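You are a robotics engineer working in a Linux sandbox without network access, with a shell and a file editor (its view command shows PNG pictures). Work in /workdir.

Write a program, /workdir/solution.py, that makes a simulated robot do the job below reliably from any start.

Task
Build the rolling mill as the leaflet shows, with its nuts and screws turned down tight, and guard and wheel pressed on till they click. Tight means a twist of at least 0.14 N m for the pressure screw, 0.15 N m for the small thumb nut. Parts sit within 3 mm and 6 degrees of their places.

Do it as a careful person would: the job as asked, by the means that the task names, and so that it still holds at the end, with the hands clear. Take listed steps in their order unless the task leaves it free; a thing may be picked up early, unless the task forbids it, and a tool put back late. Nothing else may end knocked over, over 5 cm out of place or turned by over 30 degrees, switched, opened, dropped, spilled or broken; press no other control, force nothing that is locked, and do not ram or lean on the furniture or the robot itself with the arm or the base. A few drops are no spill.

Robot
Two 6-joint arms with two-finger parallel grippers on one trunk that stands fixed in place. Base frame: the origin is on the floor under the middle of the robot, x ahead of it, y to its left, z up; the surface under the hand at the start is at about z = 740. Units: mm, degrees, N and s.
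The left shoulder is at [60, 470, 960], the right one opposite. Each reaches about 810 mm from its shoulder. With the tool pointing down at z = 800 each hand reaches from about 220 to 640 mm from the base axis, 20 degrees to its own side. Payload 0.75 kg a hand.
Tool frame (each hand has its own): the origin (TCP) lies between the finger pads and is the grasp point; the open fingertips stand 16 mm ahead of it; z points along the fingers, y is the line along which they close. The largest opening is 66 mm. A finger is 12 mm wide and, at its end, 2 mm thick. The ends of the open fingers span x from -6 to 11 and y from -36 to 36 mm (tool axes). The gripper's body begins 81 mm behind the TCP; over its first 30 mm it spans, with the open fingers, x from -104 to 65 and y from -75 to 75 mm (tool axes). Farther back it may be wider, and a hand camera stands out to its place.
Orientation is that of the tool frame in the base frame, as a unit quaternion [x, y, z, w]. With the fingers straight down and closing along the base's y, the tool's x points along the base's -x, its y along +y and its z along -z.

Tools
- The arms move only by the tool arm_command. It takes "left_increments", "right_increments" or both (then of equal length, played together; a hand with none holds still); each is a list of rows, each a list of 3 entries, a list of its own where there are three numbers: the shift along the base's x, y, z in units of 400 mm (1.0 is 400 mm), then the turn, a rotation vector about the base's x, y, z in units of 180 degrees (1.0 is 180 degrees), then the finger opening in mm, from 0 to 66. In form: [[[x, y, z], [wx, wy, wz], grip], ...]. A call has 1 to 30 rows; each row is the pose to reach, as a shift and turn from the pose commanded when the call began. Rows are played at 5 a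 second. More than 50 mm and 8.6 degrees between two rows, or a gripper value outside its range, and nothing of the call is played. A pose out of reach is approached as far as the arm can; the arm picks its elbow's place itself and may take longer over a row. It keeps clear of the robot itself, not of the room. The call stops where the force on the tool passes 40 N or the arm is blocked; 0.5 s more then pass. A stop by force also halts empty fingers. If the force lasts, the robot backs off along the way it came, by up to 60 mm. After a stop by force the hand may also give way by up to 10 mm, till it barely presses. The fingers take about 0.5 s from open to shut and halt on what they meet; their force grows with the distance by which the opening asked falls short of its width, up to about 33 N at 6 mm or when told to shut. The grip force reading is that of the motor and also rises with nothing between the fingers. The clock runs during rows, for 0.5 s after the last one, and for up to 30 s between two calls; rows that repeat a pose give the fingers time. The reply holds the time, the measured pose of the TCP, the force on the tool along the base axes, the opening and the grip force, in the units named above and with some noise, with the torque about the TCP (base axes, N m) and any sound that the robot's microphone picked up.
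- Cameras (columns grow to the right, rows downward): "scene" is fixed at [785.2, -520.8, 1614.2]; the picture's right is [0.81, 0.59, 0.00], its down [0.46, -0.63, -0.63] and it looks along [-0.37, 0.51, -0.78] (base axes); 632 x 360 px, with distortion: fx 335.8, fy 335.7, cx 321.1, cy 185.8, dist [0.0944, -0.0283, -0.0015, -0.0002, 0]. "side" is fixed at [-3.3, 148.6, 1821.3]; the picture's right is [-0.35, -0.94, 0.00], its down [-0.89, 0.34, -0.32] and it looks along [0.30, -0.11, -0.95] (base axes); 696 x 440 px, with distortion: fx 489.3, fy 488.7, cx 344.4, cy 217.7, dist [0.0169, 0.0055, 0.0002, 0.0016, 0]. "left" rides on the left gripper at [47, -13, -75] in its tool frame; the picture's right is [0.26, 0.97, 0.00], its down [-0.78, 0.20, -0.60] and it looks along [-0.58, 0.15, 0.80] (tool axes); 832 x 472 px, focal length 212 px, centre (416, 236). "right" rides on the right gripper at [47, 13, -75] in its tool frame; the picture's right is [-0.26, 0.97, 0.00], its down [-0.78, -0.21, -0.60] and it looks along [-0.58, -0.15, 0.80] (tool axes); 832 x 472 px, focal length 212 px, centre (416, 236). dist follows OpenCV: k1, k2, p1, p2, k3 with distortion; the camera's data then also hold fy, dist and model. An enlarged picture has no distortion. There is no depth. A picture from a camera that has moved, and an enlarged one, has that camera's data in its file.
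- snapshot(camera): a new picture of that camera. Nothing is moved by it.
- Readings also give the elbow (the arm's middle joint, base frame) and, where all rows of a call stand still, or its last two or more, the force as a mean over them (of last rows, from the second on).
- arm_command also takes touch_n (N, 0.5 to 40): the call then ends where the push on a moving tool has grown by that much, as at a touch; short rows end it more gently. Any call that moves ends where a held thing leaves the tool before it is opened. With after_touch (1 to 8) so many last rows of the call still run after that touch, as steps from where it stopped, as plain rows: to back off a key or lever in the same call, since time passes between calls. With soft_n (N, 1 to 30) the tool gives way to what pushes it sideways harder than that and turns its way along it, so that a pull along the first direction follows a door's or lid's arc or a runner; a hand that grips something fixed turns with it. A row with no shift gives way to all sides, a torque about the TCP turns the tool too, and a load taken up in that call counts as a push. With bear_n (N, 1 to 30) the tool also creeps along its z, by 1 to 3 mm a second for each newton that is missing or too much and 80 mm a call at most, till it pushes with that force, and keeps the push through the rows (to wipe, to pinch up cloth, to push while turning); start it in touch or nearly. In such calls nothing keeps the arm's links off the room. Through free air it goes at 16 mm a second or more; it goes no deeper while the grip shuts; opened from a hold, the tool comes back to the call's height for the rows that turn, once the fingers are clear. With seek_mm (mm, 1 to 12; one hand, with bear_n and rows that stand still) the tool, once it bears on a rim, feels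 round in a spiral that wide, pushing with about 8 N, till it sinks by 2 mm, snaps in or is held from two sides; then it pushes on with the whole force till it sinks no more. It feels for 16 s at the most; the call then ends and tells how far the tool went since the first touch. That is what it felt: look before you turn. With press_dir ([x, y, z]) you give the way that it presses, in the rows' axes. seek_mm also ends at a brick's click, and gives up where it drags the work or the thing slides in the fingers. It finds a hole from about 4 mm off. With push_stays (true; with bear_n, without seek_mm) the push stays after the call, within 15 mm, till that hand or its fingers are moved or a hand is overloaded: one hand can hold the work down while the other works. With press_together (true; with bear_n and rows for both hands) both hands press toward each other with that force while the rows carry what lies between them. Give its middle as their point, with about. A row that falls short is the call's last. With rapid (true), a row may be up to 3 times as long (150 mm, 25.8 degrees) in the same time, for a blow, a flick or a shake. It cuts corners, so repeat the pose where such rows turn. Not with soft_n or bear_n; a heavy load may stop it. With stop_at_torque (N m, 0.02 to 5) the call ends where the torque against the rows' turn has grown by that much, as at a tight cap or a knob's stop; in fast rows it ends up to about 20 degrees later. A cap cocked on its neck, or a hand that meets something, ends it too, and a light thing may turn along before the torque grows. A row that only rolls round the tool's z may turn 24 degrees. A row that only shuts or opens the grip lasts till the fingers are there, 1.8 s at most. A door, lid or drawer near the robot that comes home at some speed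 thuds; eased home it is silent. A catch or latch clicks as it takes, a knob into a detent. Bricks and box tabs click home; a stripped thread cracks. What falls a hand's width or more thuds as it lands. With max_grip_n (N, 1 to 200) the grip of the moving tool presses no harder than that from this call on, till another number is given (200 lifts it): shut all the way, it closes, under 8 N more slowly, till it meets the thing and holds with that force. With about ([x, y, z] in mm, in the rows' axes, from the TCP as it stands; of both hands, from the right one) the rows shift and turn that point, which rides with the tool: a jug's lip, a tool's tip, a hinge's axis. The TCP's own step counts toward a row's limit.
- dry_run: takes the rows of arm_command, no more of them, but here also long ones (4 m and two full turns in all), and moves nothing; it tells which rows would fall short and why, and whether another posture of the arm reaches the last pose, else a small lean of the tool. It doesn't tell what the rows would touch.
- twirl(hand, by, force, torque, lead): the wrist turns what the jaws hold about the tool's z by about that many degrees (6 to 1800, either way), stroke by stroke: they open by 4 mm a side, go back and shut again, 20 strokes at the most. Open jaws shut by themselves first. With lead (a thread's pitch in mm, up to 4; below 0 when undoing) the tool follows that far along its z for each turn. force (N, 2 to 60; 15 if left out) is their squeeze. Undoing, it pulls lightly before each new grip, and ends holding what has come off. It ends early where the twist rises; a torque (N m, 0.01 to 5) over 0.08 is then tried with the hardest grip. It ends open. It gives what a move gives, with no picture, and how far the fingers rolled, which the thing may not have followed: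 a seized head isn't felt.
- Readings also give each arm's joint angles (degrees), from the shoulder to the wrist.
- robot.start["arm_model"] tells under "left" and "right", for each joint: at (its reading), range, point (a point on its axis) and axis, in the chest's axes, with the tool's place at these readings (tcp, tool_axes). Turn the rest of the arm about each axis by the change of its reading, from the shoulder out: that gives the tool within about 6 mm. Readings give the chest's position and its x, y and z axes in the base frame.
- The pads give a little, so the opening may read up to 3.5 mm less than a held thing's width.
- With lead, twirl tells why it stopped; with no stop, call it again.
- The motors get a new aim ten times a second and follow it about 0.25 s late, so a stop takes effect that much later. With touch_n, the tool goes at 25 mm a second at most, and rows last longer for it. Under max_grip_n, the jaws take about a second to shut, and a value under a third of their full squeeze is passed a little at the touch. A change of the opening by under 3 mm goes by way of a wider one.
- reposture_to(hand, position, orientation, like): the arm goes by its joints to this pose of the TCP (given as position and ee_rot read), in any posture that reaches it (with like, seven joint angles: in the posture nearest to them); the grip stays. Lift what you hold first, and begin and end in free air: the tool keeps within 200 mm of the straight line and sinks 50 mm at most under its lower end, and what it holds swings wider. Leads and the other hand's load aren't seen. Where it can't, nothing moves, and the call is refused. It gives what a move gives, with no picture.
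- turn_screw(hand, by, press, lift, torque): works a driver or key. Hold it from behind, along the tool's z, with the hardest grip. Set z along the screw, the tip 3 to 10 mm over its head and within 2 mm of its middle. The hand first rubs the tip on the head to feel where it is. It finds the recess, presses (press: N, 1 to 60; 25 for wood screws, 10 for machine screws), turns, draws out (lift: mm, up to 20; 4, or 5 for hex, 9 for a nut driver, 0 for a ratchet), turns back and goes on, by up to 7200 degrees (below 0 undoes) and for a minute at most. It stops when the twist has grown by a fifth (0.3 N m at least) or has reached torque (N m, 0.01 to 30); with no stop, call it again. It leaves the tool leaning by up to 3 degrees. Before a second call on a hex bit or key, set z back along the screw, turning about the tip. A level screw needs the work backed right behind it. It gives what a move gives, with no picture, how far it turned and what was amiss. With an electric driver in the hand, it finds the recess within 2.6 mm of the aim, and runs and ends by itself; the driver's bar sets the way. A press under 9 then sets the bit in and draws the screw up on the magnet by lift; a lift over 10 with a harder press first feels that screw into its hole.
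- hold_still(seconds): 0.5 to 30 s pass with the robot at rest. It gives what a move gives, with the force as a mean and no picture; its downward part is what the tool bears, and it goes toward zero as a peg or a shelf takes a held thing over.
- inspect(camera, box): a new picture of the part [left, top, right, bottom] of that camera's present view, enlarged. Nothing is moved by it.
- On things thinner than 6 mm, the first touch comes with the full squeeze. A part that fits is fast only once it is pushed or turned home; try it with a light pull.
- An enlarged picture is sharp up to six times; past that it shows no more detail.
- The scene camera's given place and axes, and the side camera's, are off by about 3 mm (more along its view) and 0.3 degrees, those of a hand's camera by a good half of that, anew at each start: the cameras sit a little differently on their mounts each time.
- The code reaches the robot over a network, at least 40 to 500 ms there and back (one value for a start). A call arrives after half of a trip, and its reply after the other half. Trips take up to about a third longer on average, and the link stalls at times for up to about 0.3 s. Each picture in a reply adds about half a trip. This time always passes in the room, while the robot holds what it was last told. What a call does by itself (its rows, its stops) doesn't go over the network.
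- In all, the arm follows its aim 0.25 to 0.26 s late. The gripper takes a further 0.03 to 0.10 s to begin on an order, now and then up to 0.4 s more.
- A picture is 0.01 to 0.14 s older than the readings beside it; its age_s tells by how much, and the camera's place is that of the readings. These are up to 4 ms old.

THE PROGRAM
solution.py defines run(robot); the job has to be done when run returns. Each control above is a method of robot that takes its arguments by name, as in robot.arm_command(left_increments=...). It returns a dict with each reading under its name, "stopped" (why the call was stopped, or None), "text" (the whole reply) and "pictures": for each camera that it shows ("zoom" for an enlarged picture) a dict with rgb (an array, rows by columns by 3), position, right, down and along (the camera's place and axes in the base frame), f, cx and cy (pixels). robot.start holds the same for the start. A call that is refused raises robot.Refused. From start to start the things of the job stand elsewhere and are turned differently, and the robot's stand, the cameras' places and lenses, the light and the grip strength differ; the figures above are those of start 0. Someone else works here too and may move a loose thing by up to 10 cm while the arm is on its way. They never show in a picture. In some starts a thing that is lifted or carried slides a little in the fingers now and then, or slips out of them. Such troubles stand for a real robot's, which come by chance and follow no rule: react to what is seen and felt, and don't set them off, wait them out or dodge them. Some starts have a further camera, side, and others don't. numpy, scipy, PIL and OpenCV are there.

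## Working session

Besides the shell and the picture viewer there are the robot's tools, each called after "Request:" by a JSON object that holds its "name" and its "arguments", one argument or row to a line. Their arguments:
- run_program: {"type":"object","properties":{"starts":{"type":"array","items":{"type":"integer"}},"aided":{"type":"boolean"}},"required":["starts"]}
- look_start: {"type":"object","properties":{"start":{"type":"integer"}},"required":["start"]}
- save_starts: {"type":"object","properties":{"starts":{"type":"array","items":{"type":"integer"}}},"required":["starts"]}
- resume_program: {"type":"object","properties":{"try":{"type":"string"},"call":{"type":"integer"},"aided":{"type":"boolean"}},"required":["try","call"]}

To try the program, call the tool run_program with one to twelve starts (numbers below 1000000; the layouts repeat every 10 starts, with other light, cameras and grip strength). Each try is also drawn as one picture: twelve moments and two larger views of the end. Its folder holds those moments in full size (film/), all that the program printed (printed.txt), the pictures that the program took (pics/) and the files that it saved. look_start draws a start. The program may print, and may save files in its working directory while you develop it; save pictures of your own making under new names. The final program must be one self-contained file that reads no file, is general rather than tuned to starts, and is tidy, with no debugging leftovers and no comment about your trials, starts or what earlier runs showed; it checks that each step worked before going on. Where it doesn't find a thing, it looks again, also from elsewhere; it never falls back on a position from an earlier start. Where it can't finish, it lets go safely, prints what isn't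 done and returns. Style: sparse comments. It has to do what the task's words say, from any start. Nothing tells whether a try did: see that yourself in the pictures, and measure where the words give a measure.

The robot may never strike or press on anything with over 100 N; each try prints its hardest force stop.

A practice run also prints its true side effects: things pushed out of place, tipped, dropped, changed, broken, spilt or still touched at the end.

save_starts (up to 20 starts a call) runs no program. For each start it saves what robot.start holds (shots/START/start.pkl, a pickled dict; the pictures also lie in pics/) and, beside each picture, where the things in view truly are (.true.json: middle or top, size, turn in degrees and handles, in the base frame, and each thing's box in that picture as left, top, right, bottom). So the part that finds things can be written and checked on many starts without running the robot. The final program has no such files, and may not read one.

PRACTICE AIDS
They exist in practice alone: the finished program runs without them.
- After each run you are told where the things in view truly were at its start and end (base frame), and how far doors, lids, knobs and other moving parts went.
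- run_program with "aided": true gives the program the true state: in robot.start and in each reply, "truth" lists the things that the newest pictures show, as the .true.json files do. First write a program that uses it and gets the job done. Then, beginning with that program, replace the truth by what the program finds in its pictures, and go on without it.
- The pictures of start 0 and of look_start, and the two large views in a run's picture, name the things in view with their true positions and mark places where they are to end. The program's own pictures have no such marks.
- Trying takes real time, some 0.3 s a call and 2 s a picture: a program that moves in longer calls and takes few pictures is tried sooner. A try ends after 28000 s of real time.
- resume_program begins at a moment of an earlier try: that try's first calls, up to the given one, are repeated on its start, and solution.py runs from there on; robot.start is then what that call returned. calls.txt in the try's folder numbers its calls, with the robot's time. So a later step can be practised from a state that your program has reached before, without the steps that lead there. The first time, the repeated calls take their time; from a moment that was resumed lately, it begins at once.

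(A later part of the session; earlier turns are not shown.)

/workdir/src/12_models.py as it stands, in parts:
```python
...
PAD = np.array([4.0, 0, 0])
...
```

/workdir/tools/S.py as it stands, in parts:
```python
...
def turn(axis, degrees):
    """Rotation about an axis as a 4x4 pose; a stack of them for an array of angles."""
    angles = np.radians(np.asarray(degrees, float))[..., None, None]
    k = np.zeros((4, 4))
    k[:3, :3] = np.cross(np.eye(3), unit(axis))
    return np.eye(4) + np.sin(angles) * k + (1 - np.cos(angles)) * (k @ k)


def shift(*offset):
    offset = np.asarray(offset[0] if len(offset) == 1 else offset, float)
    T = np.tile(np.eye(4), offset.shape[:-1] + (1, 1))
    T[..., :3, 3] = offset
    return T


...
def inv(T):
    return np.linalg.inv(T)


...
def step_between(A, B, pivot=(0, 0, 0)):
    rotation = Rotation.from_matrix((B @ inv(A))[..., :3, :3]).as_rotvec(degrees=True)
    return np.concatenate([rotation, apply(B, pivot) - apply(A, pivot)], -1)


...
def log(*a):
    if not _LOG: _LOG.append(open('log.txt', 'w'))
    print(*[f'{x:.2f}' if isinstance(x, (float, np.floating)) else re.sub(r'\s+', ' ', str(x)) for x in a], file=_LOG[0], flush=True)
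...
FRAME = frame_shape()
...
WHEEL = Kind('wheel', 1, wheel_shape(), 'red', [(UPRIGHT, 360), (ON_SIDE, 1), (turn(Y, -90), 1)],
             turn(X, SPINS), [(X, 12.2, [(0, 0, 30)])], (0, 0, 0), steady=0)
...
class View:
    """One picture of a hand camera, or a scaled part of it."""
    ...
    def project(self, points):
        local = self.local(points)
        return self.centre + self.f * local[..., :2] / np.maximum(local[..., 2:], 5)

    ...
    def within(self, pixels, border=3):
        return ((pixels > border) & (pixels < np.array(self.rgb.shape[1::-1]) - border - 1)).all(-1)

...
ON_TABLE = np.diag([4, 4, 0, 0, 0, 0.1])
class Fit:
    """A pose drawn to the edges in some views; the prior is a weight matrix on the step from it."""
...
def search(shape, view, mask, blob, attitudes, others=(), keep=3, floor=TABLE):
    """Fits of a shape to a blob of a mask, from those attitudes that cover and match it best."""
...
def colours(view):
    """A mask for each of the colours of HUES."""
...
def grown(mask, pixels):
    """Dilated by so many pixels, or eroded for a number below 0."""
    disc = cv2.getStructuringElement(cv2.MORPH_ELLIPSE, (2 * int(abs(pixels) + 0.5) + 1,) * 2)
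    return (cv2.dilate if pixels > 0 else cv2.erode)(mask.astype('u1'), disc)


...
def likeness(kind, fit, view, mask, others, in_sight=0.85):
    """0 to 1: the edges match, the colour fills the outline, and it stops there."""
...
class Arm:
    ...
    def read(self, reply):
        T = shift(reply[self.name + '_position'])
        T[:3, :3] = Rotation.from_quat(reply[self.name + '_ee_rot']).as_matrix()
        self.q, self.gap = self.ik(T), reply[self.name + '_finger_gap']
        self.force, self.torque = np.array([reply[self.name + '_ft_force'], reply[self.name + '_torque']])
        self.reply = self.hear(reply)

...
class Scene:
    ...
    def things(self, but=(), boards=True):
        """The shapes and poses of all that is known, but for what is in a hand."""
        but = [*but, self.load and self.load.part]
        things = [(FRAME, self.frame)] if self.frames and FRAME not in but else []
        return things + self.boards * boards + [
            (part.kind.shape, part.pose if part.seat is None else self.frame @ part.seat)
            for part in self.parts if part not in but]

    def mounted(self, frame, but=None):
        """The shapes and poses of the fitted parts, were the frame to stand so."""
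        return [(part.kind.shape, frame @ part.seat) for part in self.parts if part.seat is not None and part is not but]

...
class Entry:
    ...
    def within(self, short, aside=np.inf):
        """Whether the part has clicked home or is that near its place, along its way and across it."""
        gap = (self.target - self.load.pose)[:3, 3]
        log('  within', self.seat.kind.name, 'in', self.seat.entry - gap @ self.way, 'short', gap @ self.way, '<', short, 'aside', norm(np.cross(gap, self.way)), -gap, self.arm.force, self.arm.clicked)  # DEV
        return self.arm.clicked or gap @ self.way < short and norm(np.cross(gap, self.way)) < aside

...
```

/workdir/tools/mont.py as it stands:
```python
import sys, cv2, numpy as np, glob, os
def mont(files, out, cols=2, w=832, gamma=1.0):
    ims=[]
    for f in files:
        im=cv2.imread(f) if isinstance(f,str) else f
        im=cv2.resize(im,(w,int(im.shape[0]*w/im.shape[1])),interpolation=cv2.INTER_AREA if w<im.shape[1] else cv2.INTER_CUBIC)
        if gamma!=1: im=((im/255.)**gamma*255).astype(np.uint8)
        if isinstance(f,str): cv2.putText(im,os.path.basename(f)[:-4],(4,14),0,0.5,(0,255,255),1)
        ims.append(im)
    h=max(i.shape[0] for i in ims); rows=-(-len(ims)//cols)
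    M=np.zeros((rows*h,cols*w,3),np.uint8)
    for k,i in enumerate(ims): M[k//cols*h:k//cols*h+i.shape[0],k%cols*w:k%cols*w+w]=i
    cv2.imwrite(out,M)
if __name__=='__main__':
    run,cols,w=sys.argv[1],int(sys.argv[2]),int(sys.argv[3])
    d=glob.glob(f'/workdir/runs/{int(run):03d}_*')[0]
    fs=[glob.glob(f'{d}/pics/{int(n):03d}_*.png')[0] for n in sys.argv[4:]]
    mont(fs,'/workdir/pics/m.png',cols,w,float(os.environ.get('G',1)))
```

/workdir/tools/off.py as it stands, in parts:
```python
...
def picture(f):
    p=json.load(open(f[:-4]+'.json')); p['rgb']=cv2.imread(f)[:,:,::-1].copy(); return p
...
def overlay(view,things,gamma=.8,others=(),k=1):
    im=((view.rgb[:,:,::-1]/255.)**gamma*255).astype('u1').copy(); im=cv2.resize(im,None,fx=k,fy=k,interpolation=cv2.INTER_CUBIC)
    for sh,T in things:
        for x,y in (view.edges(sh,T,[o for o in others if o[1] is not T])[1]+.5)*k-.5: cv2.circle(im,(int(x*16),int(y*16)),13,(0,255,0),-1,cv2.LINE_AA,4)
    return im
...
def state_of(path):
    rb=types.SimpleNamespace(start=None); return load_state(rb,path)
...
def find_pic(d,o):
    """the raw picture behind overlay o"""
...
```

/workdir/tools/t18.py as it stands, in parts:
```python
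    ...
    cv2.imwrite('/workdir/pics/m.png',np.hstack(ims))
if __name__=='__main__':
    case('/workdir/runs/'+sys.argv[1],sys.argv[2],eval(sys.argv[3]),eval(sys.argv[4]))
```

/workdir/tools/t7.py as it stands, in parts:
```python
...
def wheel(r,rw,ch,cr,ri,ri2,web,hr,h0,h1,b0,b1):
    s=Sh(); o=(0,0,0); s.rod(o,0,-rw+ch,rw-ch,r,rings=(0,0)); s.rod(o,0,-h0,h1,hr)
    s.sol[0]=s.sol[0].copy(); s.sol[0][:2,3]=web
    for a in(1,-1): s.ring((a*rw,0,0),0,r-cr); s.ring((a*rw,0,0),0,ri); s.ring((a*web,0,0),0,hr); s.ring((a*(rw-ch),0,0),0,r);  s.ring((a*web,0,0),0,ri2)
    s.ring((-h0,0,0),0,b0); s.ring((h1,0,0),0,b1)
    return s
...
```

View /workdir/pics/m.png

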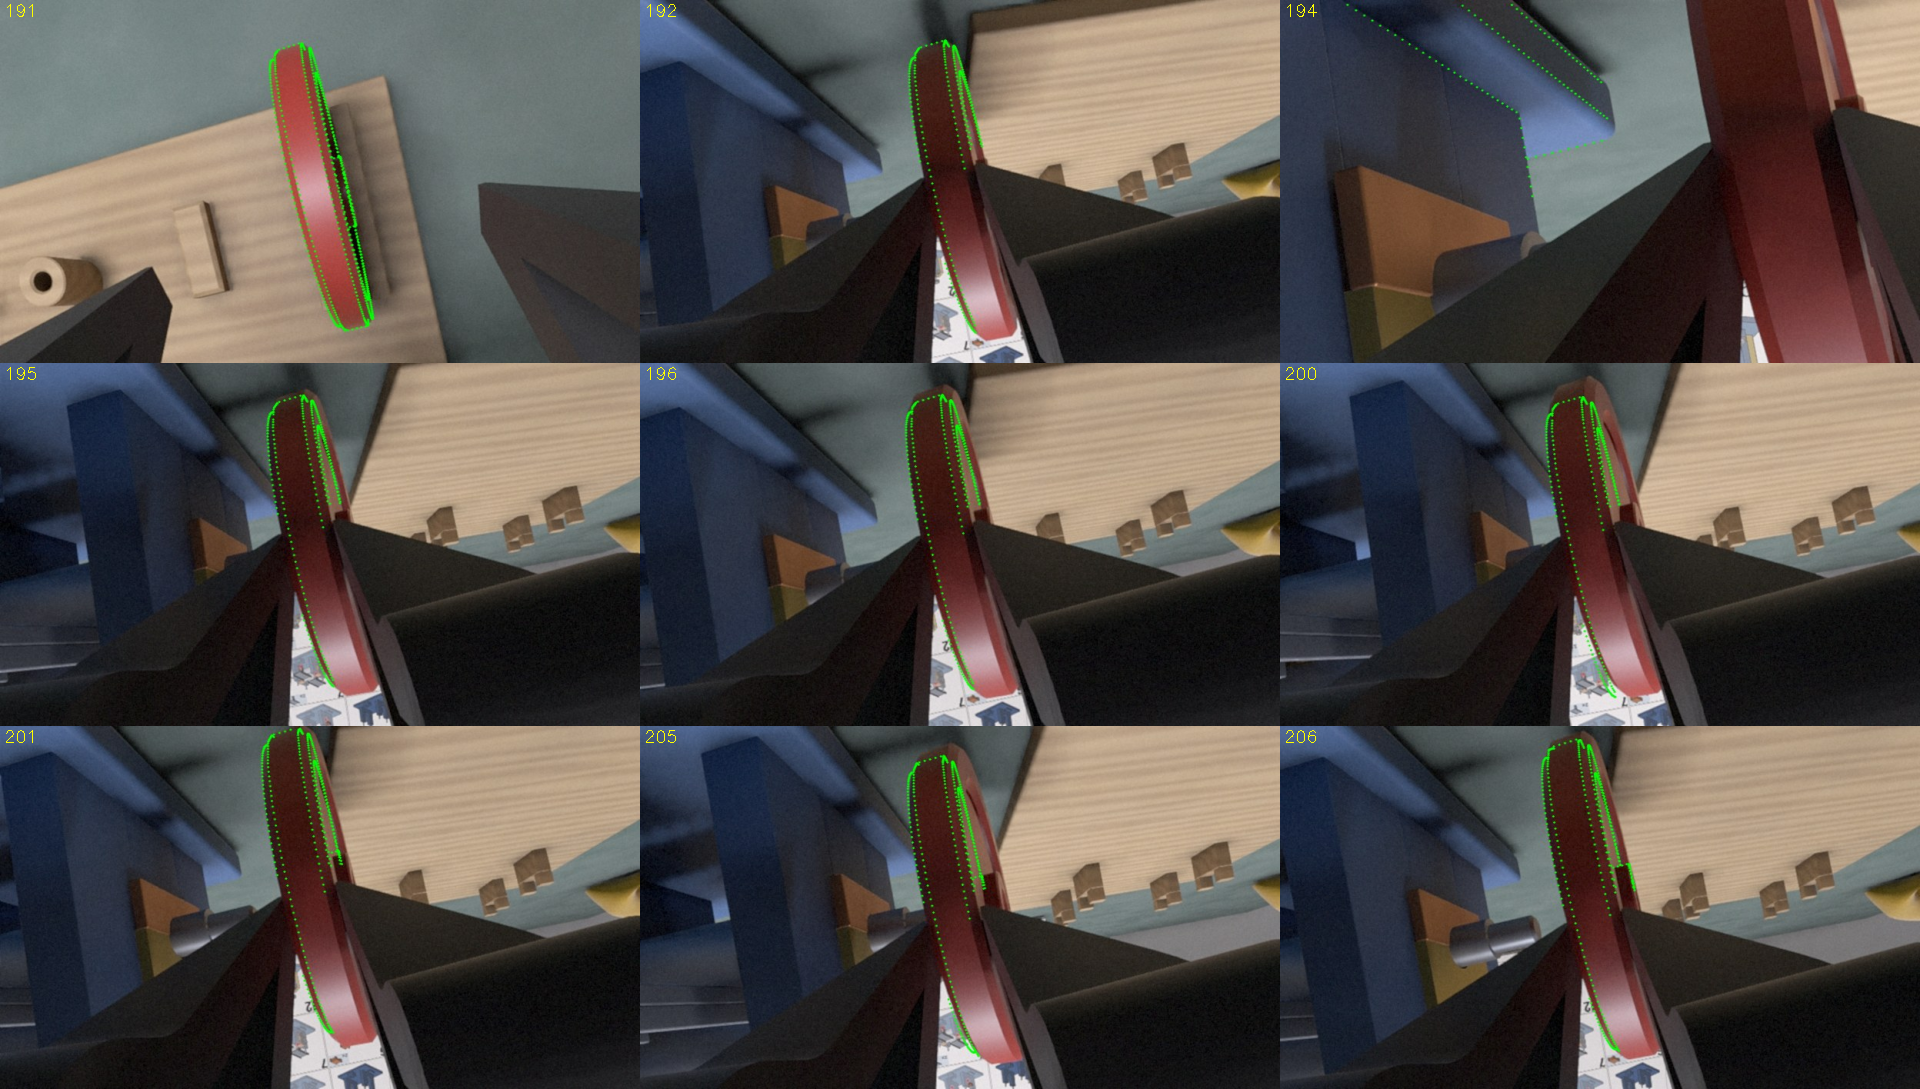

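```bash
cd /workdir && for d in runs/03[4-9]_* runs/04[01]_*; do [ -f $d/log.txt ] || continue; if grep -q "engage wheel" $d/log.txt; then echo "== $d"; grep -a "pick .* wheel\|held wheel\|within wheel\|engage wheel\|snapped\|press wheel\|TROUBLE the wheel\|DONE 19" $d/log.txt | awk '/pick .* wheel/{on=1} on' | sed 's/\[o[0-9]*\]//g; s/  */ /g' | cut -c1-130 | head -9; fi; done 2>&1 | cut -c1-140 | head -170; grep -n "def wheel_shape" -A16 src/12_models.py; grep -n "def roller_shape" -A14 src/12_models.py; grep -n "def bearing_shape" -A14 src/12_models.py
```

```text
== runs/034_start25
pick right wheel [ 515.23 -356.59 794.97] cost 0.00 2.72 3.16 tilt 5.98 open 24.20 12.20 askew 0
TROUBLE the wheel is not in the fingers
pick right wheel [ 514.53 -356.26 795.12] cost 0.00 2.72 3.16 tilt 6.95 open 24.20 12.20 askew 0
 held wheel 0.86 0.56 [ 0.67 1.23 -0.63 -0.77 -0.02 -1.33] 11.40
 engage wheel before [-0.2 -0.72 0.34 -0.31 18.21 -0.84] in 9.51 of 11 [-0.17 -0.34 0.26 -0.65 5.41 -0.42] [ 3.8 29.7 -5.8]
press wheel 0 0 [inf inf] [ 0.7 -0.62 -0.35]
== runs/035_start25
pick right wheel [ 515.34 -356.58 794.55] cost 0.00 2.72 3.16 tilt 5.83 open 24.20 12.20 askew 0
 held wheel 0.85 0.57 [-0.17 0.38 -0.13 -3.99 0.57 0.5 ] 11.90
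 engage wheel before [ 0.08 -0.37 -0.05 -0.2 17.07 -1.03] in 10.26 of 11 [-0.11 -0.37 0.15 0.14 4.74 -0.23] [ 3.9 28.4 -6.2]
press wheel 0 5 [-1.57 inf] [-0.09 -0.72 -0.68]
== runs/036_start30
pick right wheel [ 573.69 -303.96 796.82] cost 0.00 2.72 2.68 tilt 9.71 open 24.20 12.20 askew 0
 held wheel 0.67 0.65 [ 0.37 1.72 0.21 2.26 0.27 -0.04] 11.80
 engage wheel before [-0.07 -0.02 0.06 -1.58 16.2 0.5 ] in 7.17 of 9 [-0.07 -0.3 0.39 -0.19 8.16 0.92] [ 2.6 23.3 -9.9]
press wheel 0 5 [-1.43 inf] [-0.04 -0.73 -0.68]
TROUBLE the wheel does not click
press wheel 0 5 [-1.43 inf] [-0.04 -0.73 -0.68]
TROUBLE the wheel does not click
press wheel 0 5 [-1.43 inf] [-0.04 -0.73 -0.68]
TROUBLE the wheel does not click
== runs/036_start31
pick right wheel [ 566.47 -312.28 794.09] cost 0.00 3.23 1.87 tilt 4.18 open 24.20 12.20 askew 0
 held wheel 0.80 0.38 [-0.76 9.48 -0.02 12. 0.54 5.7 ] 11.50
 held wheel 0.74 0.55 [ 0.52 0.92 -0.04 4.34 -0.34 0.95] 11.50
 engage wheel before [ -0.46 0.14 0.1 -5.05 -18.37 -0.39] in 7.40 of 9 [-0.48 0.14 -0.05 -1.61 -7.73 -0.05] [-18.3 -15.9 0.8]
press wheel 1 3 [ inf -1.28] [-0.02 0.73 -0.68]
TROUBLE the wheel does not click
press wheel 1 3 [ inf -1.28] [-0.02 0.73 -0.68]
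TROUBLE the wheel does not click
press wheel 1 3 [ inf -1.28] [-0.02 0.73 -0.68]
== runs/036_start39
pick right wheel [ 616.75 -256.75 795.73] cost 0.79 2.63 1.46 tilt 34.16 open 24.20 12.20 askew 0
 held wheel 0.77 0.54 [ 0.31 0.74 -0.4 0.22 0.2 1.27] 11.70
 engage wheel before [ 0.21 -0.28 0.6 -11.35 15.99 0.65] in 3.98 of 9 [ 0.21 -0.36 1.19 -7.81 9.22 0.13] [ 5.3 27.6 -12.4]
 held wheel 0.77 0.57 [-1.02 0.07 -0.49 3.7 0.88 1.26] 11.70
 engage wheel before [ 0.01 -0.26 0.55 -10.47 15.62 0.24] in 3.12 of 9 [-0.22 -0.26 1.02 -8.86 9.15 -0.23] [ 5.9 29.5 -11.6]
 held wheel 0.77 0.59 [-0.3 0.7 0.01 2.39 0.22 0.62] 11.70
 engage wheel before [ 0.05 -0.1 0.46 -10.07 16.06 0.65] in 6.69 of 9 [ 0.17 0.03 0.42 -5.18 7.04 -0.94] [ 6.5 27.7 -11.4]
press wheel 0 6 [-0.59 inf] [ 0.14 -0.78 -0.61]
DONE 19 wheel 3139.90
== runs/038_start44
pick right wheel [ 569.93 -402.09 796.74] cost 0.00 2.79 0.14 tilt 15.81 open 24.20 12.20 askew 0 lead 90.34
 held wheel 0.81 0.67 [-0.91 0.08 0.83 0.78 1.09 0.24] 11.50
 engage wheel 0 0 in 8.81 of 9 [ 0.11 -0.26] [-22.2 -11.9 0.1]
 engage wheel 0 0 in 8.81 of 9 [ 0.11 -0.26] [-22.2 -11.9 0.1]
press wheel 1 3 [ inf -2.02] [-0.13 0.72 -0.68]
DONE 19 wheel 2864.50
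== runs/038_start45
pick right wheel [ 515.35 -355.85 794.96] cost 1.18 3.64 5.25 tilt 25.04 open 24.20 12.20 askew 0 lead 30.29
 held wheel 0.56 0.50 [ 0.92 0.92 -0.3 -1.22 0.61 -0.57] 11.70
 engage wheel 0 0 in 6.79 of 9 [-1.93 3.67] [ 2.7 27.9 -5.9]
 engage wheel 0 0 in 6.79 of 9 [-1.93 3.67] [ 2.7 27.9 -5.9]
press wheel 0 5 [-1.69 inf] [-0.11 -0.72 -0.68]
TROUBLE the wheel is not in its place
TROUBLE the wheel is not where it was
== runs/039_start43
pick right wheel [ 616.73 -357.16 796.82] cost 1.34 2.96 0.65 tilt 19.88 open 24.20 12.20 askew 0 lead 84.04
 held wheel 0.78 0.49 [ 0.42 20.33 0.26 7.05 -0. 4.84] 11.80
 held wheel 0.76 0.51 [-0.39 0.64 0.07 -0.05 0.29 -0.16] 11.80
 engage wheel (0, 0) in 7.75 of 9 [0.07 3.58] [ 3.2 23.2 -10.4]
 engage wheel (0, 0) in 7.75 of 9 [0.07 3.58] [ 3.2 23.2 -10.4]
 held wheel 0.53 0.56 [-2.32 8.8 0.39 3.55 1.47 1.15] 11.80
 held wheel 0.72 0.55 [ 1.9 9.69 -1.03 9.97 -1.05 0.46] 11.80
 held wheel 0.73 0.66 [ 0.23 1.37 -0.09 2.08 -0.15 0.18] 11.80
 engage wheel (0, 0) in 8.25 of 9 [-0.97 4.49] [ 2.3 22. -10.1]
== runs/039_start47
pick right wheel [ 519.07 -254.22 798.65] cost 0.65 2.55 0.65 tilt 22.56 open 24.20 12.20 askew 0 lead 96.78
 held wheel 0.82 0.64 [-0.04 -1.49 0.24 0.97 -0.37 1.03] 11.50
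 engage wheel (0, 0) in -10.41 of 9 [0.1 0.61] [ -3.2 -12. 4.1]
 held wheel 0.84 0.65 [ 0.02 -1.86 0.02 -0.05 -0.02 0.08] 11.50
 engage wheel (0, 0) in -24.34 of 9 [-0.47 -0.33] [-4.1 -9.9 3.6]
 held wheel 0.84 0.65 [ 0.02 -1.16 -0.01 -0.13 -0.02 0.1 ] 11.50
 engage wheel (1.2, 0) in -36.75 of 9 [-0.73 -0.76] [0. 0.5 0.3]
 held wheel 0.85 0.65 [ 0.05 -1.04 0.04 0.07 -0.01 -0.01] 11.50
 engage wheel (-1.2, 0) in -44.46 of 9 [-0.13 0.09] [-2.7 -9.5 2.7]
== runs/039_start48
pick right wheel [ 567.13 -299.82 795.64] cost 0.00 2.60 0.23 tilt 8.90 open 24.20 12.20 askew 0 lead 99.97
 held wheel 0.84 0.63 [ 0.27 -0.59 -0.03 0.04 0.83 -0.14] 11.70
 engage wheel (0, 0) in 9.51 of 9 [-0.02 -0.29] [-17.8 -14.1 1.2]
 engage wheel (0, 0) in 9.51 of 9 [-0.02 -0.29] [-17.8 -14.1 1.2]
 held wheel 0.84 0.61 [ 0.16 -0.64 -0.1 -0.25 -0.09 0.06] 11.70
DONE 19 wheel 4162.80
== runs/039_start52
pick right wheel [ 565.71 -307.65 794.54] cost 0.00 2.96 1.13 tilt 2.94 open 24.20 12.20 askew 0 lead 59.00
 held wheel 0.78 0.46 [0.42 1.46 0.24 1.44 0.14 0.76] 11.70
 engage wheel (0, 0) in 5.42 of 9 [1.07 0.96] [ -6.3 -19.6 6.1]
 engage wheel (0, 0) in 11.43 of 9 [0.5 0.64] [-2.2 -6.4 1.7]
 held wheel 0.78 0.45 [ 1.11 1.2 0.23 0.34 -0.85 0.17] 11.70
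DONE 19 wheel 2798.20
== runs/040_start41
pick right wheel [ 566.01 -310.81 794.31] cost 0.01 2.62 1.01 tilt 17.71 open 24.20 12.20 askew 0 lead 64.77
 held wheel 0.78 0.68 [-0.42 -0.14 0.45 0.25 -0.28 0.18] 11.80
 engage wheel (0, 0) depth 6 early 0.00
 within wheel in 8.38 short 6.62 < 11.40 aside 1.66 [-0.55 -6.68 -1.31] [-8.3 -6. 1.5] False
 held wheel 0.79 0.65 [ 0.2 -0.12 -0.16 -0.26 -0.2 0.29] 11.80
 within wheel in 8.19 short 6.81 < 11.40 aside 1.98 [-0.61 -6.86 -1.7 ] [-8.3 -6. 1.5] False
 snapped True [-0.3 0.12 0.47 1.46 0.55 -0.19] [-22.7 -17.7 4.6]
DONE 19 wheel 2236.10
== runs/040_start50
pick right wheel [ 576.57 -300.76 798.27] cost 0.00 2.88 1.02 tilt 14.65 open 24.20 12.20 askew 0 lead 90.31
 held wheel 0.81 0.63 [ 0.2 -0.09 -0.14 -0.35 -0.01 0.04] 11.70
 engage wheel (0, 0) depth 6 early 0.00
 within wheel in 3.93 short 11.07 < 11.40 aside 1.17 [-11.03 1.47 0.16] [-6.7 -9.2 4.8] False
 held wheel 0.88 0.63 [ 1.15 -1.14 -0.75 -1.42 -1.07 1.33] 11.70
 within wheel in 2.94 short 12.06 < 11.40 aside 2.07 [-12.04 1.22 -1.8 ] [-6.7 -9.2 4.8] False
 held wheel 0.87 0.65 [ 0. -0.4 -0.04 -0.03 0.03 -0.04] 11.70
 engage wheel (0, 0) depth 6 early 0.00
 within wheel in 2.97 short 12.03 < 11.40 aside 3.00 [-12.07 -0.49 -2.81] [-2.6 -1.2 0.9] False
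== runs/040_start53
pick right wheel [ 616.26 -358.13 796.44] cost 1.34 2.96 0.62 tilt 21.70 open 24.20 12.20 askew 0 lead 88.12
 held wheel 0.83 0.55 [-0.02 0.07 0.15 -0.33 -0.82 0.62] 11.80
 engage wheel (0, 0) depth 6 early 0.00
 within wheel in 11.01 short 3.99 < 11.40 aside 0.81 [-0.34 3.99 0.71] [ 0. -3.9 -9.1] False
 held wheel 0.82 0.56 [-0.43 -0.17 0.1 1.45 0.25 0.87] 11.80
 within wheel in 10.78 short 4.22 < 11.40 aside 0.97 [-0.65 4.17 -0.95] [ 0. -3.9 -9.1] False
 snapped True [ 0.13 -0.19 0.31 -0.21 -3.29 2.43] [ 6. 24.1 -7.8]
DONE 19 wheel 2328.80
== runs/041_start54
pick right wheel [ 574.25 -401.08 795.98] cost 0.00 2.55 0.26 tilt 21.24 open 24.20 12.20 askew 0 lead 116.18
TROUBLE the wheel is not in the fingers
pick right wheel [ 575.84 -401.84 795.95] cost 1.81 2.61 0.26 tilt 5.01 open 24.20 12.20 askew 0 lead 62.14
 held wheel 0.78 0.75 [-0.35 -1.47 -0.04 0.08 0.46 -1.34] 11.80
 engage wheel (0, 0) depth 6 early 0.00
 within wheel in 6.97 short 8.03 < 11.40 aside 0.33 [-4.3 -6.79 -0.23] [-12. -6.1 1.8] False
 held wheel 0.80 0.73 [ 0.21 -0.29 0.06 -0.11 -0.13 -0.02] 11.80
 within wheel in 6.84 short 8.16 < 11.40 aside 0.44 [-4.31 -6.94 -0.3 ] [-12. -6.1 1.8] False
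 snapped True [ 0.01 -0.09 0.35 1.07 0.32 -0.53] [-15.7 -8.5 4. ]
== runs/041_start55
pick right wheel [ 515.94 -356.6 795.01] cost 1.13 2.79 2.28 tilt 21.76 open 24.20 12.20 askew 0 lead 108.27
 held wheel 0.79 0.46 [-0.4 0.49 -0.01 1.42 0.76 0.96] 11.80
 engage wheel (0, 0) depth 6 early 0.00
 within wheel in 7.25 short 7.75 < 11.40 aside 1.82 [-1.35 7.64 1.81] [ 2.3 4.3 -8.5] False
 held wheel 0.50 0.45 [-1.13 0.38 -0.35 0.23 0.62 0.78] 12.20
 held wheel 0.79 0.50 [ 0.94 9.24 0.27 5.48 -0.44 2.91] 11.80
 held wheel 0.79 0.50 [ 0.03 0.37 -0.02 0.02 0.02 -0.08] 11.80
 engage wheel (0, 0) depth 6 early 0.00
 within wheel in 9.02 short 5.98 < 11.40 aside 0.88 [-0.8 5.93 0.86] [ 1.7 7.5 -8. ] False
== runs/041_start56
pick right wheel [ 568.36 -400.87 794.49] cost 2.25 2.96 0.76 tilt 32.48 open 24.20 12.20 askew 0 lead 96.44
 held wheel 0.76 0.47 [ 0.36 0.08 0.52 -2.44 -0.4 1.01] 11.70
 engage wheel (0, 0) depth 6 early 0.00
 within wheel in 4.14 short 10.86 < 11.40 aside 1.66 [-3.81 10.31 -0. ] [ 5.3 16.1 -9.8] False
 held wheel 0.55 0.47 [-0.14 -0.43 0.09 -0.63 -0.24 2.83] 11.70
 held wheel 0.58 0.47 [ 0.13 -0.33 0.04 -0.33 -0.42 1.51] 11.70
 held wheel 0.59 0.47 [ 0.01 -0.22 -0.04 -0.06 -0.06 0.31] 11.70
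 engage wheel (0, 0) depth 6 early 0.00
 within wheel in 5.55 short 9.45 < 11.40 aside 1.54 [-2.8 9.06 1.35] [ 2.4 10.1 -10.4] False
== runs/041_start57
pick right wheel [ 520.36 -254.07 799.38] cost 0.00 2.51 1.37 tilt 1.18 open 24.20 12.20 askew 0 lead 90.82
 held wheel 0.79 0.48 [ 0.45 0.2 0.43 0.68 -0.25 0.7 ] 11.50
 engage wheel (0, 0) depth 6 early 0.00
 within wheel in 6.94 short 8.06 < 11.40 aside 1.11 [ 1.11 -7.99 -1.06] [ -3.2 -10.1 2.3] False
 held wheel 0.80 0.49 [ 0.04 0.59 -0.06 0.27 -0.03 0.41] 11.50
 within wheel in 6.92 short 8.08 < 11.40 aside 1.60 [ 1.29 -7.99 -1.52] [ -3.2 -10.1 2.3] False
 snapped True [-0.42 0.41 -0.82 -0.24 1.29 -1.05] [ -3.5 -20.4 6.4]
DONE 19 wheel 2562.70
95:def wheel_shape():
96-    s = Shape()
97-    s.rod(X, (-4, 4), 48)
98-    s.rod(X, (-10, 7.5), 12.1)
99-    for a in range(0, 360, 30):
100-        s.solids.append(np.concatenate([circle((x, 0, 0), X, radius, 2, (a, a + 30))
101-                                        for x in (-6, 6) for radius in (40, 46)]))
102-    for x, radius in ((-6.1, 46), (6.1, 46), (-6.1, 39), (6.1, 39), (-10, 6.85), (7.5, 6.85)):
103-        s.ring((x, 0, 0), X, radius, count=48 if radius > 10 else 24)
104-    return s.finish(1.5)
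105-
106-
107-def roller_board_shape():
108-    s = Shape()
109-    s.block(135, 111, (0, 8.6))
110-    for x, y in itertools.product((35, 97.6), (58, -34)):
111-        s.block((x - 14, x + 14), (y - 4.5, y + 4.5), (8.6, 35), edges=False)
37:def roller_shape(end, stub=False):
38-    s = Shape()
39-    s.rod(X, (-29.5, 29.5), 16)
40-    s.rod(X, (-31, 31), 14.5)
41-    s.rod(X, (-61.3, -31), 7, rims=(False, True))
42-    s.rod(X, (31, end), 7)
43-    s.rod(X, (-73.1, -61.3), 17.3)
44-    if stub:
45-        s.rod(X, (end, 88), 5)
46-    return s.finish(1.5)
47-
48-
49-def feed_shape():
50-    s = Shape()
51-    s.block(6.95, 6.95, (0, 55.3))
22:def bearing_shape(height, grooves):
23-    s = Shape()
24-    for a in SIGNS:
25-        s.block(12.5, (a * 7.4, a * 15.5), (0, height))
26-        s.block(12.5, (a * 5.5, a * 7.4), (2.5 * (0 in grooves), height - 2.5), edges=False)
27-        for b in SIGNS:
28-            s.block((b * 8.6, b * 12.5), (a * 15.5, a * 21), (0, height))
29-        for z in grooves:
30-            s.ring((a * 12.5, 0, z), X, 7.4, count=10, arc=(180, 360) if z else (0, 180))
31-        if 0 not in grooves:
32-            s.line(np.array([(a * 12.5, -7.4, 0), (a * 12.5, 7.4, 0)]))
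33-    s.block(12.5, 7.4, (7.3 * (0 in grooves), height - 7.3), edges=False)
34-    return s.finish(0.8)
35-
36-
```

```bash
cd /workdir && ls runs/041_start56/pics | tail -52 | grep png | tr '\n' ' '; cat tools/off.py; cat tools/ov.py; sed -n 1,21p src/12_models.py; grep -n "def finger_shape" -A22 src/*.py | head -60
```

```text
804_zoom.png 811_zoom.png 820_left.png 821_zoom.png 822_zoom.png 881_zoom.png 882_right.png 883_zoom.png 884_zoom.png 894_zoom.png 895_right.png 896_zoom.png 903_zoom.png 911_left.png 912_zoom.png 913_zoom.png 969_zoom.png 970_right.png 980_zoom.png 982_zoom.png 983_right.png 984_zoom.png 991_zoom.png 997_right.png 998_zoom.png 999_zoom.png """offline access to a run's pictures with its calibration"""
import os,sys,pickle,glob,json,types
os.chdir('/workdir/tools')
from S import *
import S
from mont import mont
S.log=lambda *a:None
def rundirs(run): return sorted(glob.glob(f'/workdir/runs/{int(run):03d}_start*'),key=lambda d:int(d.split('start')[-1]))
def picture(f):
    p=json.load(open(f[:-4]+'.json')); p['rgb']=cv2.imread(f)[:,:,::-1].copy(); return p
def arms_of(d):
    c=pickle.load(open(d+'/cal.pkl','rb')); rb=types.SimpleNamespace(start=pickle.load(open('/workdir/shots/0/start.pkl','rb')))
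    sc=Scene(rb)
    for a,e,m in zip(sc.arms,c['errors'],c['mount']): a.errors=e; a.given_mount=m; a.gap=66
    sc.frames=[c['frame']]
    if '/015_' in d:
        sc.sightings=[(s[0],0,*s[2:]) for s in c['sight']]; sc.adjust(); sc.adjust()
    return sc,c
def overlay(view,things,gamma=.8,others=(),k=1):
    im=((view.rgb[:,:,::-1]/255.)**gamma*255).astype('u1').copy(); im=cv2.resize(im,None,fx=k,fy=k,interpolation=cv2.INTER_CUBIC)
    for sh,T in things:
        for x,y in (view.edges(sh,T,[o for o in others if o[1] is not T])[1]+.5)*k-.5: cv2.circle(im,(int(x*16),int(y*16)),13,(0,255,0),-1,cv2.LINE_AA,4)
    return im
def truth(n):
    o={}
    for f in glob.glob(f'/workdir/shots/{n%10}/pics/*.true.json'):
        j=json.load(open(f)); j=j['things'] if isinstance(j,dict) and 'things' in j else j
        for t in j: o[(t['name'],tuple(t['centre']))]=t
    return list(o.values())
def view_of(run,n,arm):
    return View(picture(glob.glob(f'{rundirs(run)[0]}/pics/{n:03d}_*.png')[0]),arm)
def tri(*obs):
    A=np.zeros((3,3)); b=np.zeros(3)
    for v,uv in obs:
        d=unit(v.ground(uv,0)-v.pose[:3,3]); M=np.eye(3)-np.outer(d,d); A+=M; b+=M@v.pose[:3,3]
    return np.linalg.solve(A,b)
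def scene_of(n):
    sc,c=arms_of(rundirs(15)[n]); s=pickle.load(open(f'/workdir/tools/scene{n}.pkl','rb'))
    v=types.SimpleNamespace(pose=shift(400,0,1050))
    sc.parts=[Part(KINDS[k],T,q,v) for k,T,q in s['parts']]; sc.boards=[(BOARDS[k],T) for k,T in s['boards']]; sc.backdrop,sc.inland=s['backdrop'],s['inland']; sc.missing(); return sc
def state_of(path):
    rb=types.SimpleNamespace(start=None); return load_state(rb,path)
def surveyed(n): return state_of(f'/workdir/runs/020_start{20+n}/surveyed.pkl')
def tmap(sc,but=(),marks=()):
    h=sc.terrain(but).maps[0]-TABLE; im=cv2.applyColorMap((np.clip(h/260,0,1)**.5*255).astype('u1'),cv2.COLORMAP_TURBO)
    im[(sc.inland.repeat(4,0).repeat(4,1)<=0)]//=2
    for p in marks: cv2.circle(im,(int(p[1]-CORNER[1]),int(p[0]-CORNER[0])),2,(255,255,255),-1)
    return im[::-1,::-1][100:,100:1500]
def find_pic(d,o):
    """the raw picture behind overlay o"""
    import re
    lines=open(d+'/log.txt').read(); n=len(re.findall(r'\[o\d+\]',lines)); fs=sorted(glob.glob(d+'/pics/*.png'),key=lambda f:int(os.path.basename(f).split('_')[0]))
    ref=cv2.imread(f'{d}/o{o:03d}.jpg',0)[::8,::8].astype('f4'); k=int(len(fs)*o/n); best=(-1,None)
    for f in sorted(fs,key=lambda f:abs(fs.index(f)-k)):
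        im=cv2.imread(f,0)[::8,::8].astype('f4')
        if im.shape==ref.shape: best=max(best,(np.corrcoef(im.ravel(),ref.ravel())[0,1],f))
        if best[0]>.97: break
    return best[1]
"""ov.py RUN[:START] cols width n n n -> pics/m.png (overlays)"""
import sys,glob,cv2,numpy as np
r=sys.argv[1].split(':'); d=glob.glob(f'/workdir/runs/{int(r[0]):03d}_start{r[1] if r[1:] else "*"}')[0]; cols,w=int(sys.argv[2]),int(sys.argv[3])
ims=[]
for n in sys.argv[4:]:
    f=glob.glob(f'{d}/pics/{int(n[1:]):03d}_*.png')[0] if n[0]=='p' else sorted(glob.glob(f'{d}/film/*'))[int(n[1:])] if n[0]=='f' else f'{d}/o{int(n):03d}.jpg'
    im=cv2.imread(f); im=cv2.resize(im,(w,w*472//832),interpolation=cv2.INTER_AREA); cv2.putText(im,n,(4,16),0,.55,(0,255,255),1); ims.append(im)
while len(ims)%cols: ims.append(0*ims[0])
cv2.imwrite('/workdir/pics/m.png',np.vstack([np.hstack(ims[i:i+cols]) for i in range(0,len(ims),cols)]))

def frame_shape():
    """x runs along the rollers toward the wheel; the origin is on the table between the cheeks."""
    s = Shape()
    s.block((-85.3, 61.3), 73.3, (0, 16), edges=False)
    for side, z in itertools.product(SIGNS, (4.7, 13.3)):
        s.rod(X, (-85.3, 61.3), 2.7, (0, side * 72.8, z), rims=())
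        s.rod(Y, (-73.3, 73.3), 2.7, (side * 72.8 - 12, 0, z), rims=())
    for a in SIGNS:
        cheek = (a * 37.6, a * 53.4)
        s.block(cheek, 16, (16, 44))
        for b in SIGNS:
            s.block(cheek, (b * 16, b * 46), (16, 112.1))
            s.block(cheek, (b * 16, b * 46), (112.1, 114), inset=1.85)
            s.rod(Z, (114, 140), 3, (a * 45.5, b * 34, 0), rims=())
            s.block(13.8, (a * 58 + b * 7.5, a * 58 + b * 13.8), (16, 36))
            s.block((b * 7.5, b * 13.8), (a * 50.5, a * 65.5), (16, 36))
    s.block((-77.4, -63.5), 19.1, (16, 26))
    return s.finish(2.0)


src/12_models.py:140:def finger_shape(gap):
src/12_models.py-141-    s = Shape()
src/12_models.py-142-    for side, sections in itertools.product(SIGNS, (FINGER[:3] + ((-78, -21, 21, 4, 29),), KNUCKLE)):
src/12_models.py-143-        s.solids.append(np.array([(x, side * (gap / 2 + y), z) for z, x0, x1, y0, y1 in sections
src/12_models.py-144-                                  for x in (x0 - 1, x1 + 1) for y in (y0 - 1, y1 + 1)]))
src/12_models.py-145-    return s.finish()
src/12_models.py-146-
src/12_models.py-147-
src/12_models.py-148-def grid(x, y, z, spacing):
src/12_models.py-149-    sides = [np.linspace(*span(s), int(np.ceil(np.ptp(span(s)) / spacing)) + 1) for s in (x, y, z)]
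src/12_models.py-150-    return np.stack(np.meshgrid(*sides), -1).reshape(-1, 3)
src/12_models.py-151-
src/12_models.py-152-
src/12_models.py-153-def finger_points():
src/12_models.py-154-    """Points on the skin of the +y finger when the jaws are shut."""
src/12_models.py-155-    points = []
src/12_models.py-156-    for z in (15.5, 12, 8, 4, 0, -5, -10, -16, -22, -30, -38, -46, -55, -65):
src/12_models.py-157-        x0, x1, y0, y1 = (np.interp(-z, [-row[0] for row in FINGER], [row[k] for row in FINGER])
src/12_models.py-158-                          for k in range(1, 5))
src/12_models.py-159-        slab = grid((x0, x1), (y0, y1), (z, z), 4.5 if z > -12 else 7)
src/12_models.py-160-        points.append(slab[np.isin(slab[:, 0], (x0, x1)) | np.isin(slab[:, 1], (y0, y1))])
src/12_models.py-161-    return np.concatenate(points)
src/12_models.py-162-
```

```bash
cd /workdir/tools && cat > t19.py <<'EOT'
"""wheel hover pictures: the fitted frame with the long roller drawn in"""
from off import *
def pics(d): return sorted(glob.glob(d+'/pics/*.png'),key=lambda f:int(os.path.basename(f).split('_')[0]))
def case(d,o):
    f=state_of(f'{d}/end.pkl'); sc=f.scene; fs=pics(d); p=find_pic(d,o); k=fs.index(p); arm=sc.arms['right' in p]; arm.gap=12
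    views=[View(picture(q),arm) for q in fs[k:k+2]]; held=View(picture(fs[k-1]),arm)
    others=[t for t in sc.things(but=[FRAME],boards=False) if t[0] is not WHEEL.shape]
    fit=Fit(FRAME,sc.frame,views[:1],6,others,ON_TABLE); fit=Fit(FRAME,fit.pose,views,1.5,others,ON_TABLE); print(p,fit.score,step_between(sc.frame,fit.pose))
    th=[(FRAME,fit.pose)]+[t for t in sc.mounted(fit.pose) if t[0] is not WHEEL.shape]
    return [overlay(v,th,others=th,k=1) for v in (views[0],views[1],held)]
if __name__=='__main__':
    ims=[np.hstack(case('/workdir/runs/'+a.split(':')[0],int(a.split(':')[1]))) for a in sys.argv[1:]]
    cv2.imwrite('/workdir/pics/m.png',cv2.resize(np.vstack(ims),None,fx=.8,fy=.8,interpolation=cv2.INTER_AREA))
EOT
python3 t19.py 041_start56:193 041_start56:203 041_start54:233
```

```text
/workdir/runs/041_start56/pics/1369_right.png 0.6622975105155703 [ 0.84 -0.11  0.38 -3.26  0.66  0.44]
/workdir/runs/041_start56/pics/1401_right.png 0.6703203432466287 [ 0.87 -0.05  0.37 -3.29  0.65  0.36]
/workdir/runs/041_start54/pics/1490_right.png 0.6732909974670702 [-0.19  0.32  0.28  1.2   0.74 -0.32]
```

View /workdir/pics/m.png

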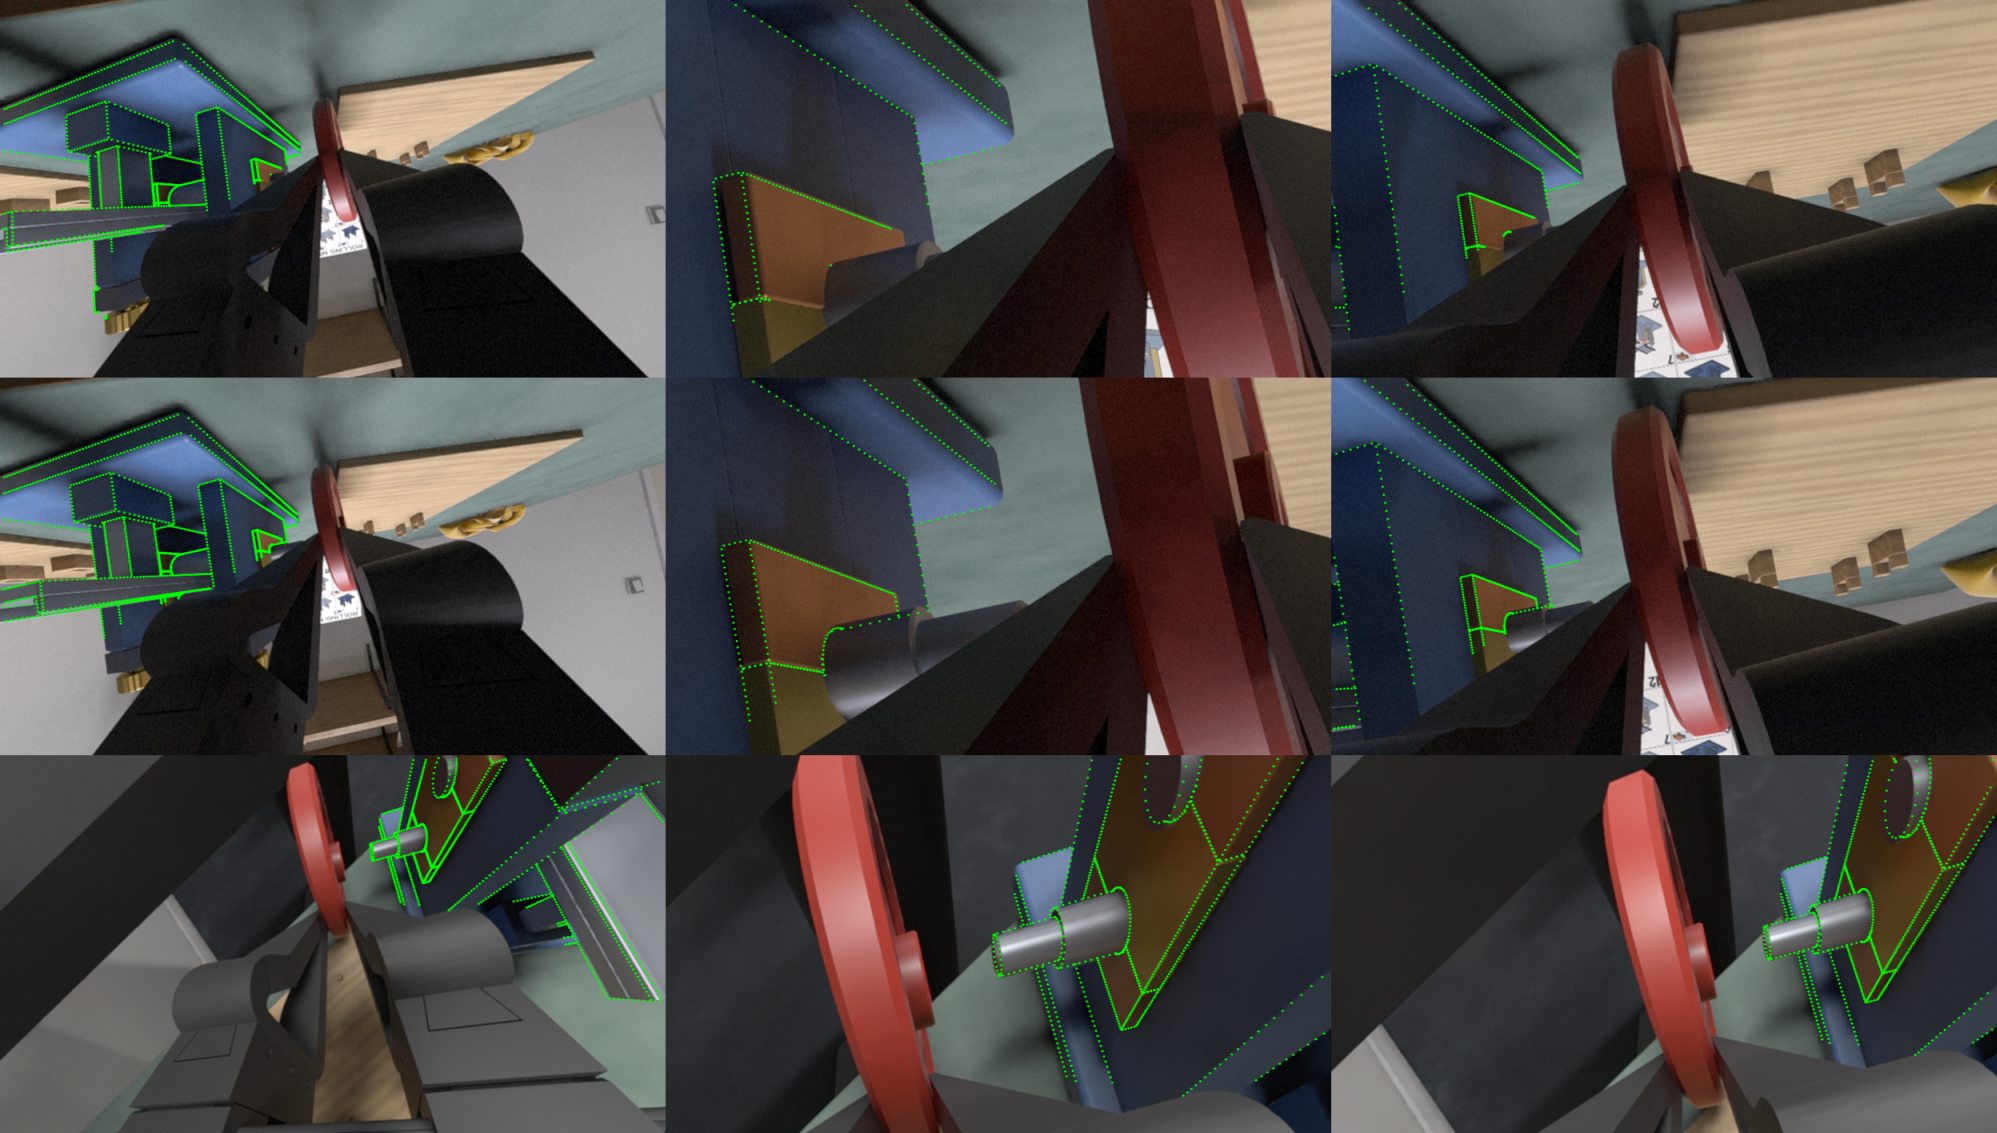

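```bash
cd /workdir/tools && grep -n "^FINGER\|^KNUCKLE\|^EYES\|^PAD" -A2 ../src/12_models.py | head -20; cat > t20.py <<'EOT'
"""the held wheel: fit with the fingers' shadow as modelled, and with it taken from the colour"""
from off import *
import re
class Open(View):
    def sees(s,points,others=()):
        px=s.project(points); ok=s.within(px); c,r=np.clip(np.round(px).astype(int),0,[831,471]).T
        return View.sees(s,points,others)|ok&(s.near[r,c]>0)
def case(d,o):
    f=state_of(f'{d}/end.pkl'); sc=f.scene; p=find_pic(d,o); arm=sc.arms[1]; arm.gap=12
    v=View(picture(p),arm); mask=colours(v)['red']
    axes=np.kron(np.eye(2),v.tool[:3,:3]); prior=axes@np.diag(np.array([0.7,4,0.7,3,1,2.5])**-2)@axes.T
    best=[]
    for flip in (0,180):
        for a in range(-80,81,10):
            hold=shift(PAD+8*Z)@turn(Y,a)@shift(0,0,43)@turn(Z,90+flip)
            fit=Fit(WHEEL.shape,v.tool@hold,[v],6,(),prior); best.append((likeness(WHEEL,fit,v,mask,(),.3)+fit.evidence/3000,fit))
    fit=max(best,key=first)[1]
    for _ in range(2): fit=Fit(WHEEL.shape,fit.pose,[v],3,(),prior)
    w=Open(picture(p),arm); w.near=grown(mask,5); g=fit
    for _ in range(3): g=Fit(WHEEL.shape,g.pose,[w],3,(),prior)
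    h,k=inv(v.tool)@fit.pose,inv(v.tool)@g.pose
    def sd(fit):
        W=axes.T@fit.weight@axes+np.diag(np.array([0.7,4,0.7,3,1,2.5])**-2)*np.array([1,1,1,0,1,0]); C=np.linalg.inv(W)[np.ix_([3,5],[3,5])]; return np.sqrt(np.linalg.eigvalsh(C))
    print(d[-11:],o,'centre',h[:3,3],'axis',h[1,0].round(1),f'score {fit.score:.2f} seen {fit.seen:.2f}',sd(fit),'| open',k[:3,3]-h[:3,3],f'{g.score:.2f} {g.seen:.2f}',sd(g))
    return np.hstack([overlay(v,[(WHEEL.shape,fit.pose)])[:,250:600],overlay(w,[(WHEEL.shape,g.pose)])[:,250:600]])
ims=[]
for r in '039_start43 040_start41 040_start50 040_start53 041_start54 041_start55 041_start56 041_start57 039_start52'.split():
    d='/workdir/runs/'+r; o=int(re.search(r'held wheel.*\n *\[o(\d+)\](?:(?!held wheel)[\s\S])*engage wheel',open(d+'/log.txt').read())[1]); ims.append(case(d,o))
cv2.imwrite('/workdir/pics/m.png',np.vstack([np.hstack(ims[i:i+3]) for i in (0,3,6)]))
EOT
python3 t20.py
```

```text
131:PAD = np.array([4.0, 0, 0])
132:EYES = np.array([(x, y, -75) for x in (37, 57) for y in (13, -13)])
133-# Sections through the +y finger of shut jaws: z, from x, to x, from y, to y.
134:FINGER = ((16, -3, 10.5, 0, 2.5), (0, -7, 12, 0, 8), (-40, -23, 21, 2, 27),
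135-          (-55, -29, 28, 4, 29), (-78, -21, 21, 4, 29))
136:KNUCKLE = ((-45, -26, 25, 3, 28), (-50, -29, 28, 4, 29), (-58, -29, 28, 4, 29), (-63, -21, 22, 4, 29))
137-
138-
--
164:FINGER_POINTS = finger_points()
165-BODY_POINTS = np.concatenate([
166-    grid(22, 77, (-72, -72), 11), grid((-104, -30), 25, (-81, -81), 11), grid((30, 62), 25, (-68, -68), 11),
039_start43 239 centre [-7.87  0.58 55.68] axis 1.0 score 0.75 seen 0.51 [0.13 0.93] | open [-0.    0.07 -0.51] 0.72 0.87 [0.1  0.26]
040_start41 194 centre [34.87 -0.3  41.62] axis -1.0 score 0.78 seen 0.68 [0.14 0.35] | open [-0.01 -0.   -0.  ] 0.74 0.83 [0.12 0.31]
040_start50 218 centre [30.45  0.46 41.75] axis -1.0 score 0.64 seen 0.63 [0.19 0.42] | open [ 1.76 -0.11  2.9 ] 0.65 0.78 [0.19 0.45]
040_start53 205 centre [-15.8   -0.57  51.97] axis 1.0 score 0.83 seen 0.55 [0.12 0.35] | open [ 0.03 -0.01 -0.02] 0.74 0.96 [0.1  0.28]
041_start54 232 centre [23.17  0.68 43.94] axis -1.0 score 0.79 seen 0.75 [0.1 0.3] | open [-0.   -0.01 -0.08] 0.72 0.99 [0.1  0.25]
041_start55 190 centre [-22.16   0.78  46.34] axis -1.0 score 0.79 seen 0.46 [0.14 0.59] | open [-0.03  0.11 -0.69] 0.75 0.90 [0.1  0.27]
041_start56 192 centre [-18.77  -0.44  51.99] axis -1.0 score 0.76 seen 0.47 [0.14 0.84] | open [-0.04  0.25 -1.47] 0.68 0.88 [0.11 0.28]
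041_start57 184 centre [-17.63  -0.35  46.67] axis 1.0 score 0.80 seen 0.49 [0.15 0.64] | open [-0.03  0.11 -0.76] 0.73 0.95 [0.11 0.28]
039_start52 216 centre [-13.61   0.33  51.37] axis -1.0 score 0.79 seen 0.45 [0.13 0.92] | open [-0.01  0.03 -0.11] 0.72 0.93 [0.1  0.27]
```

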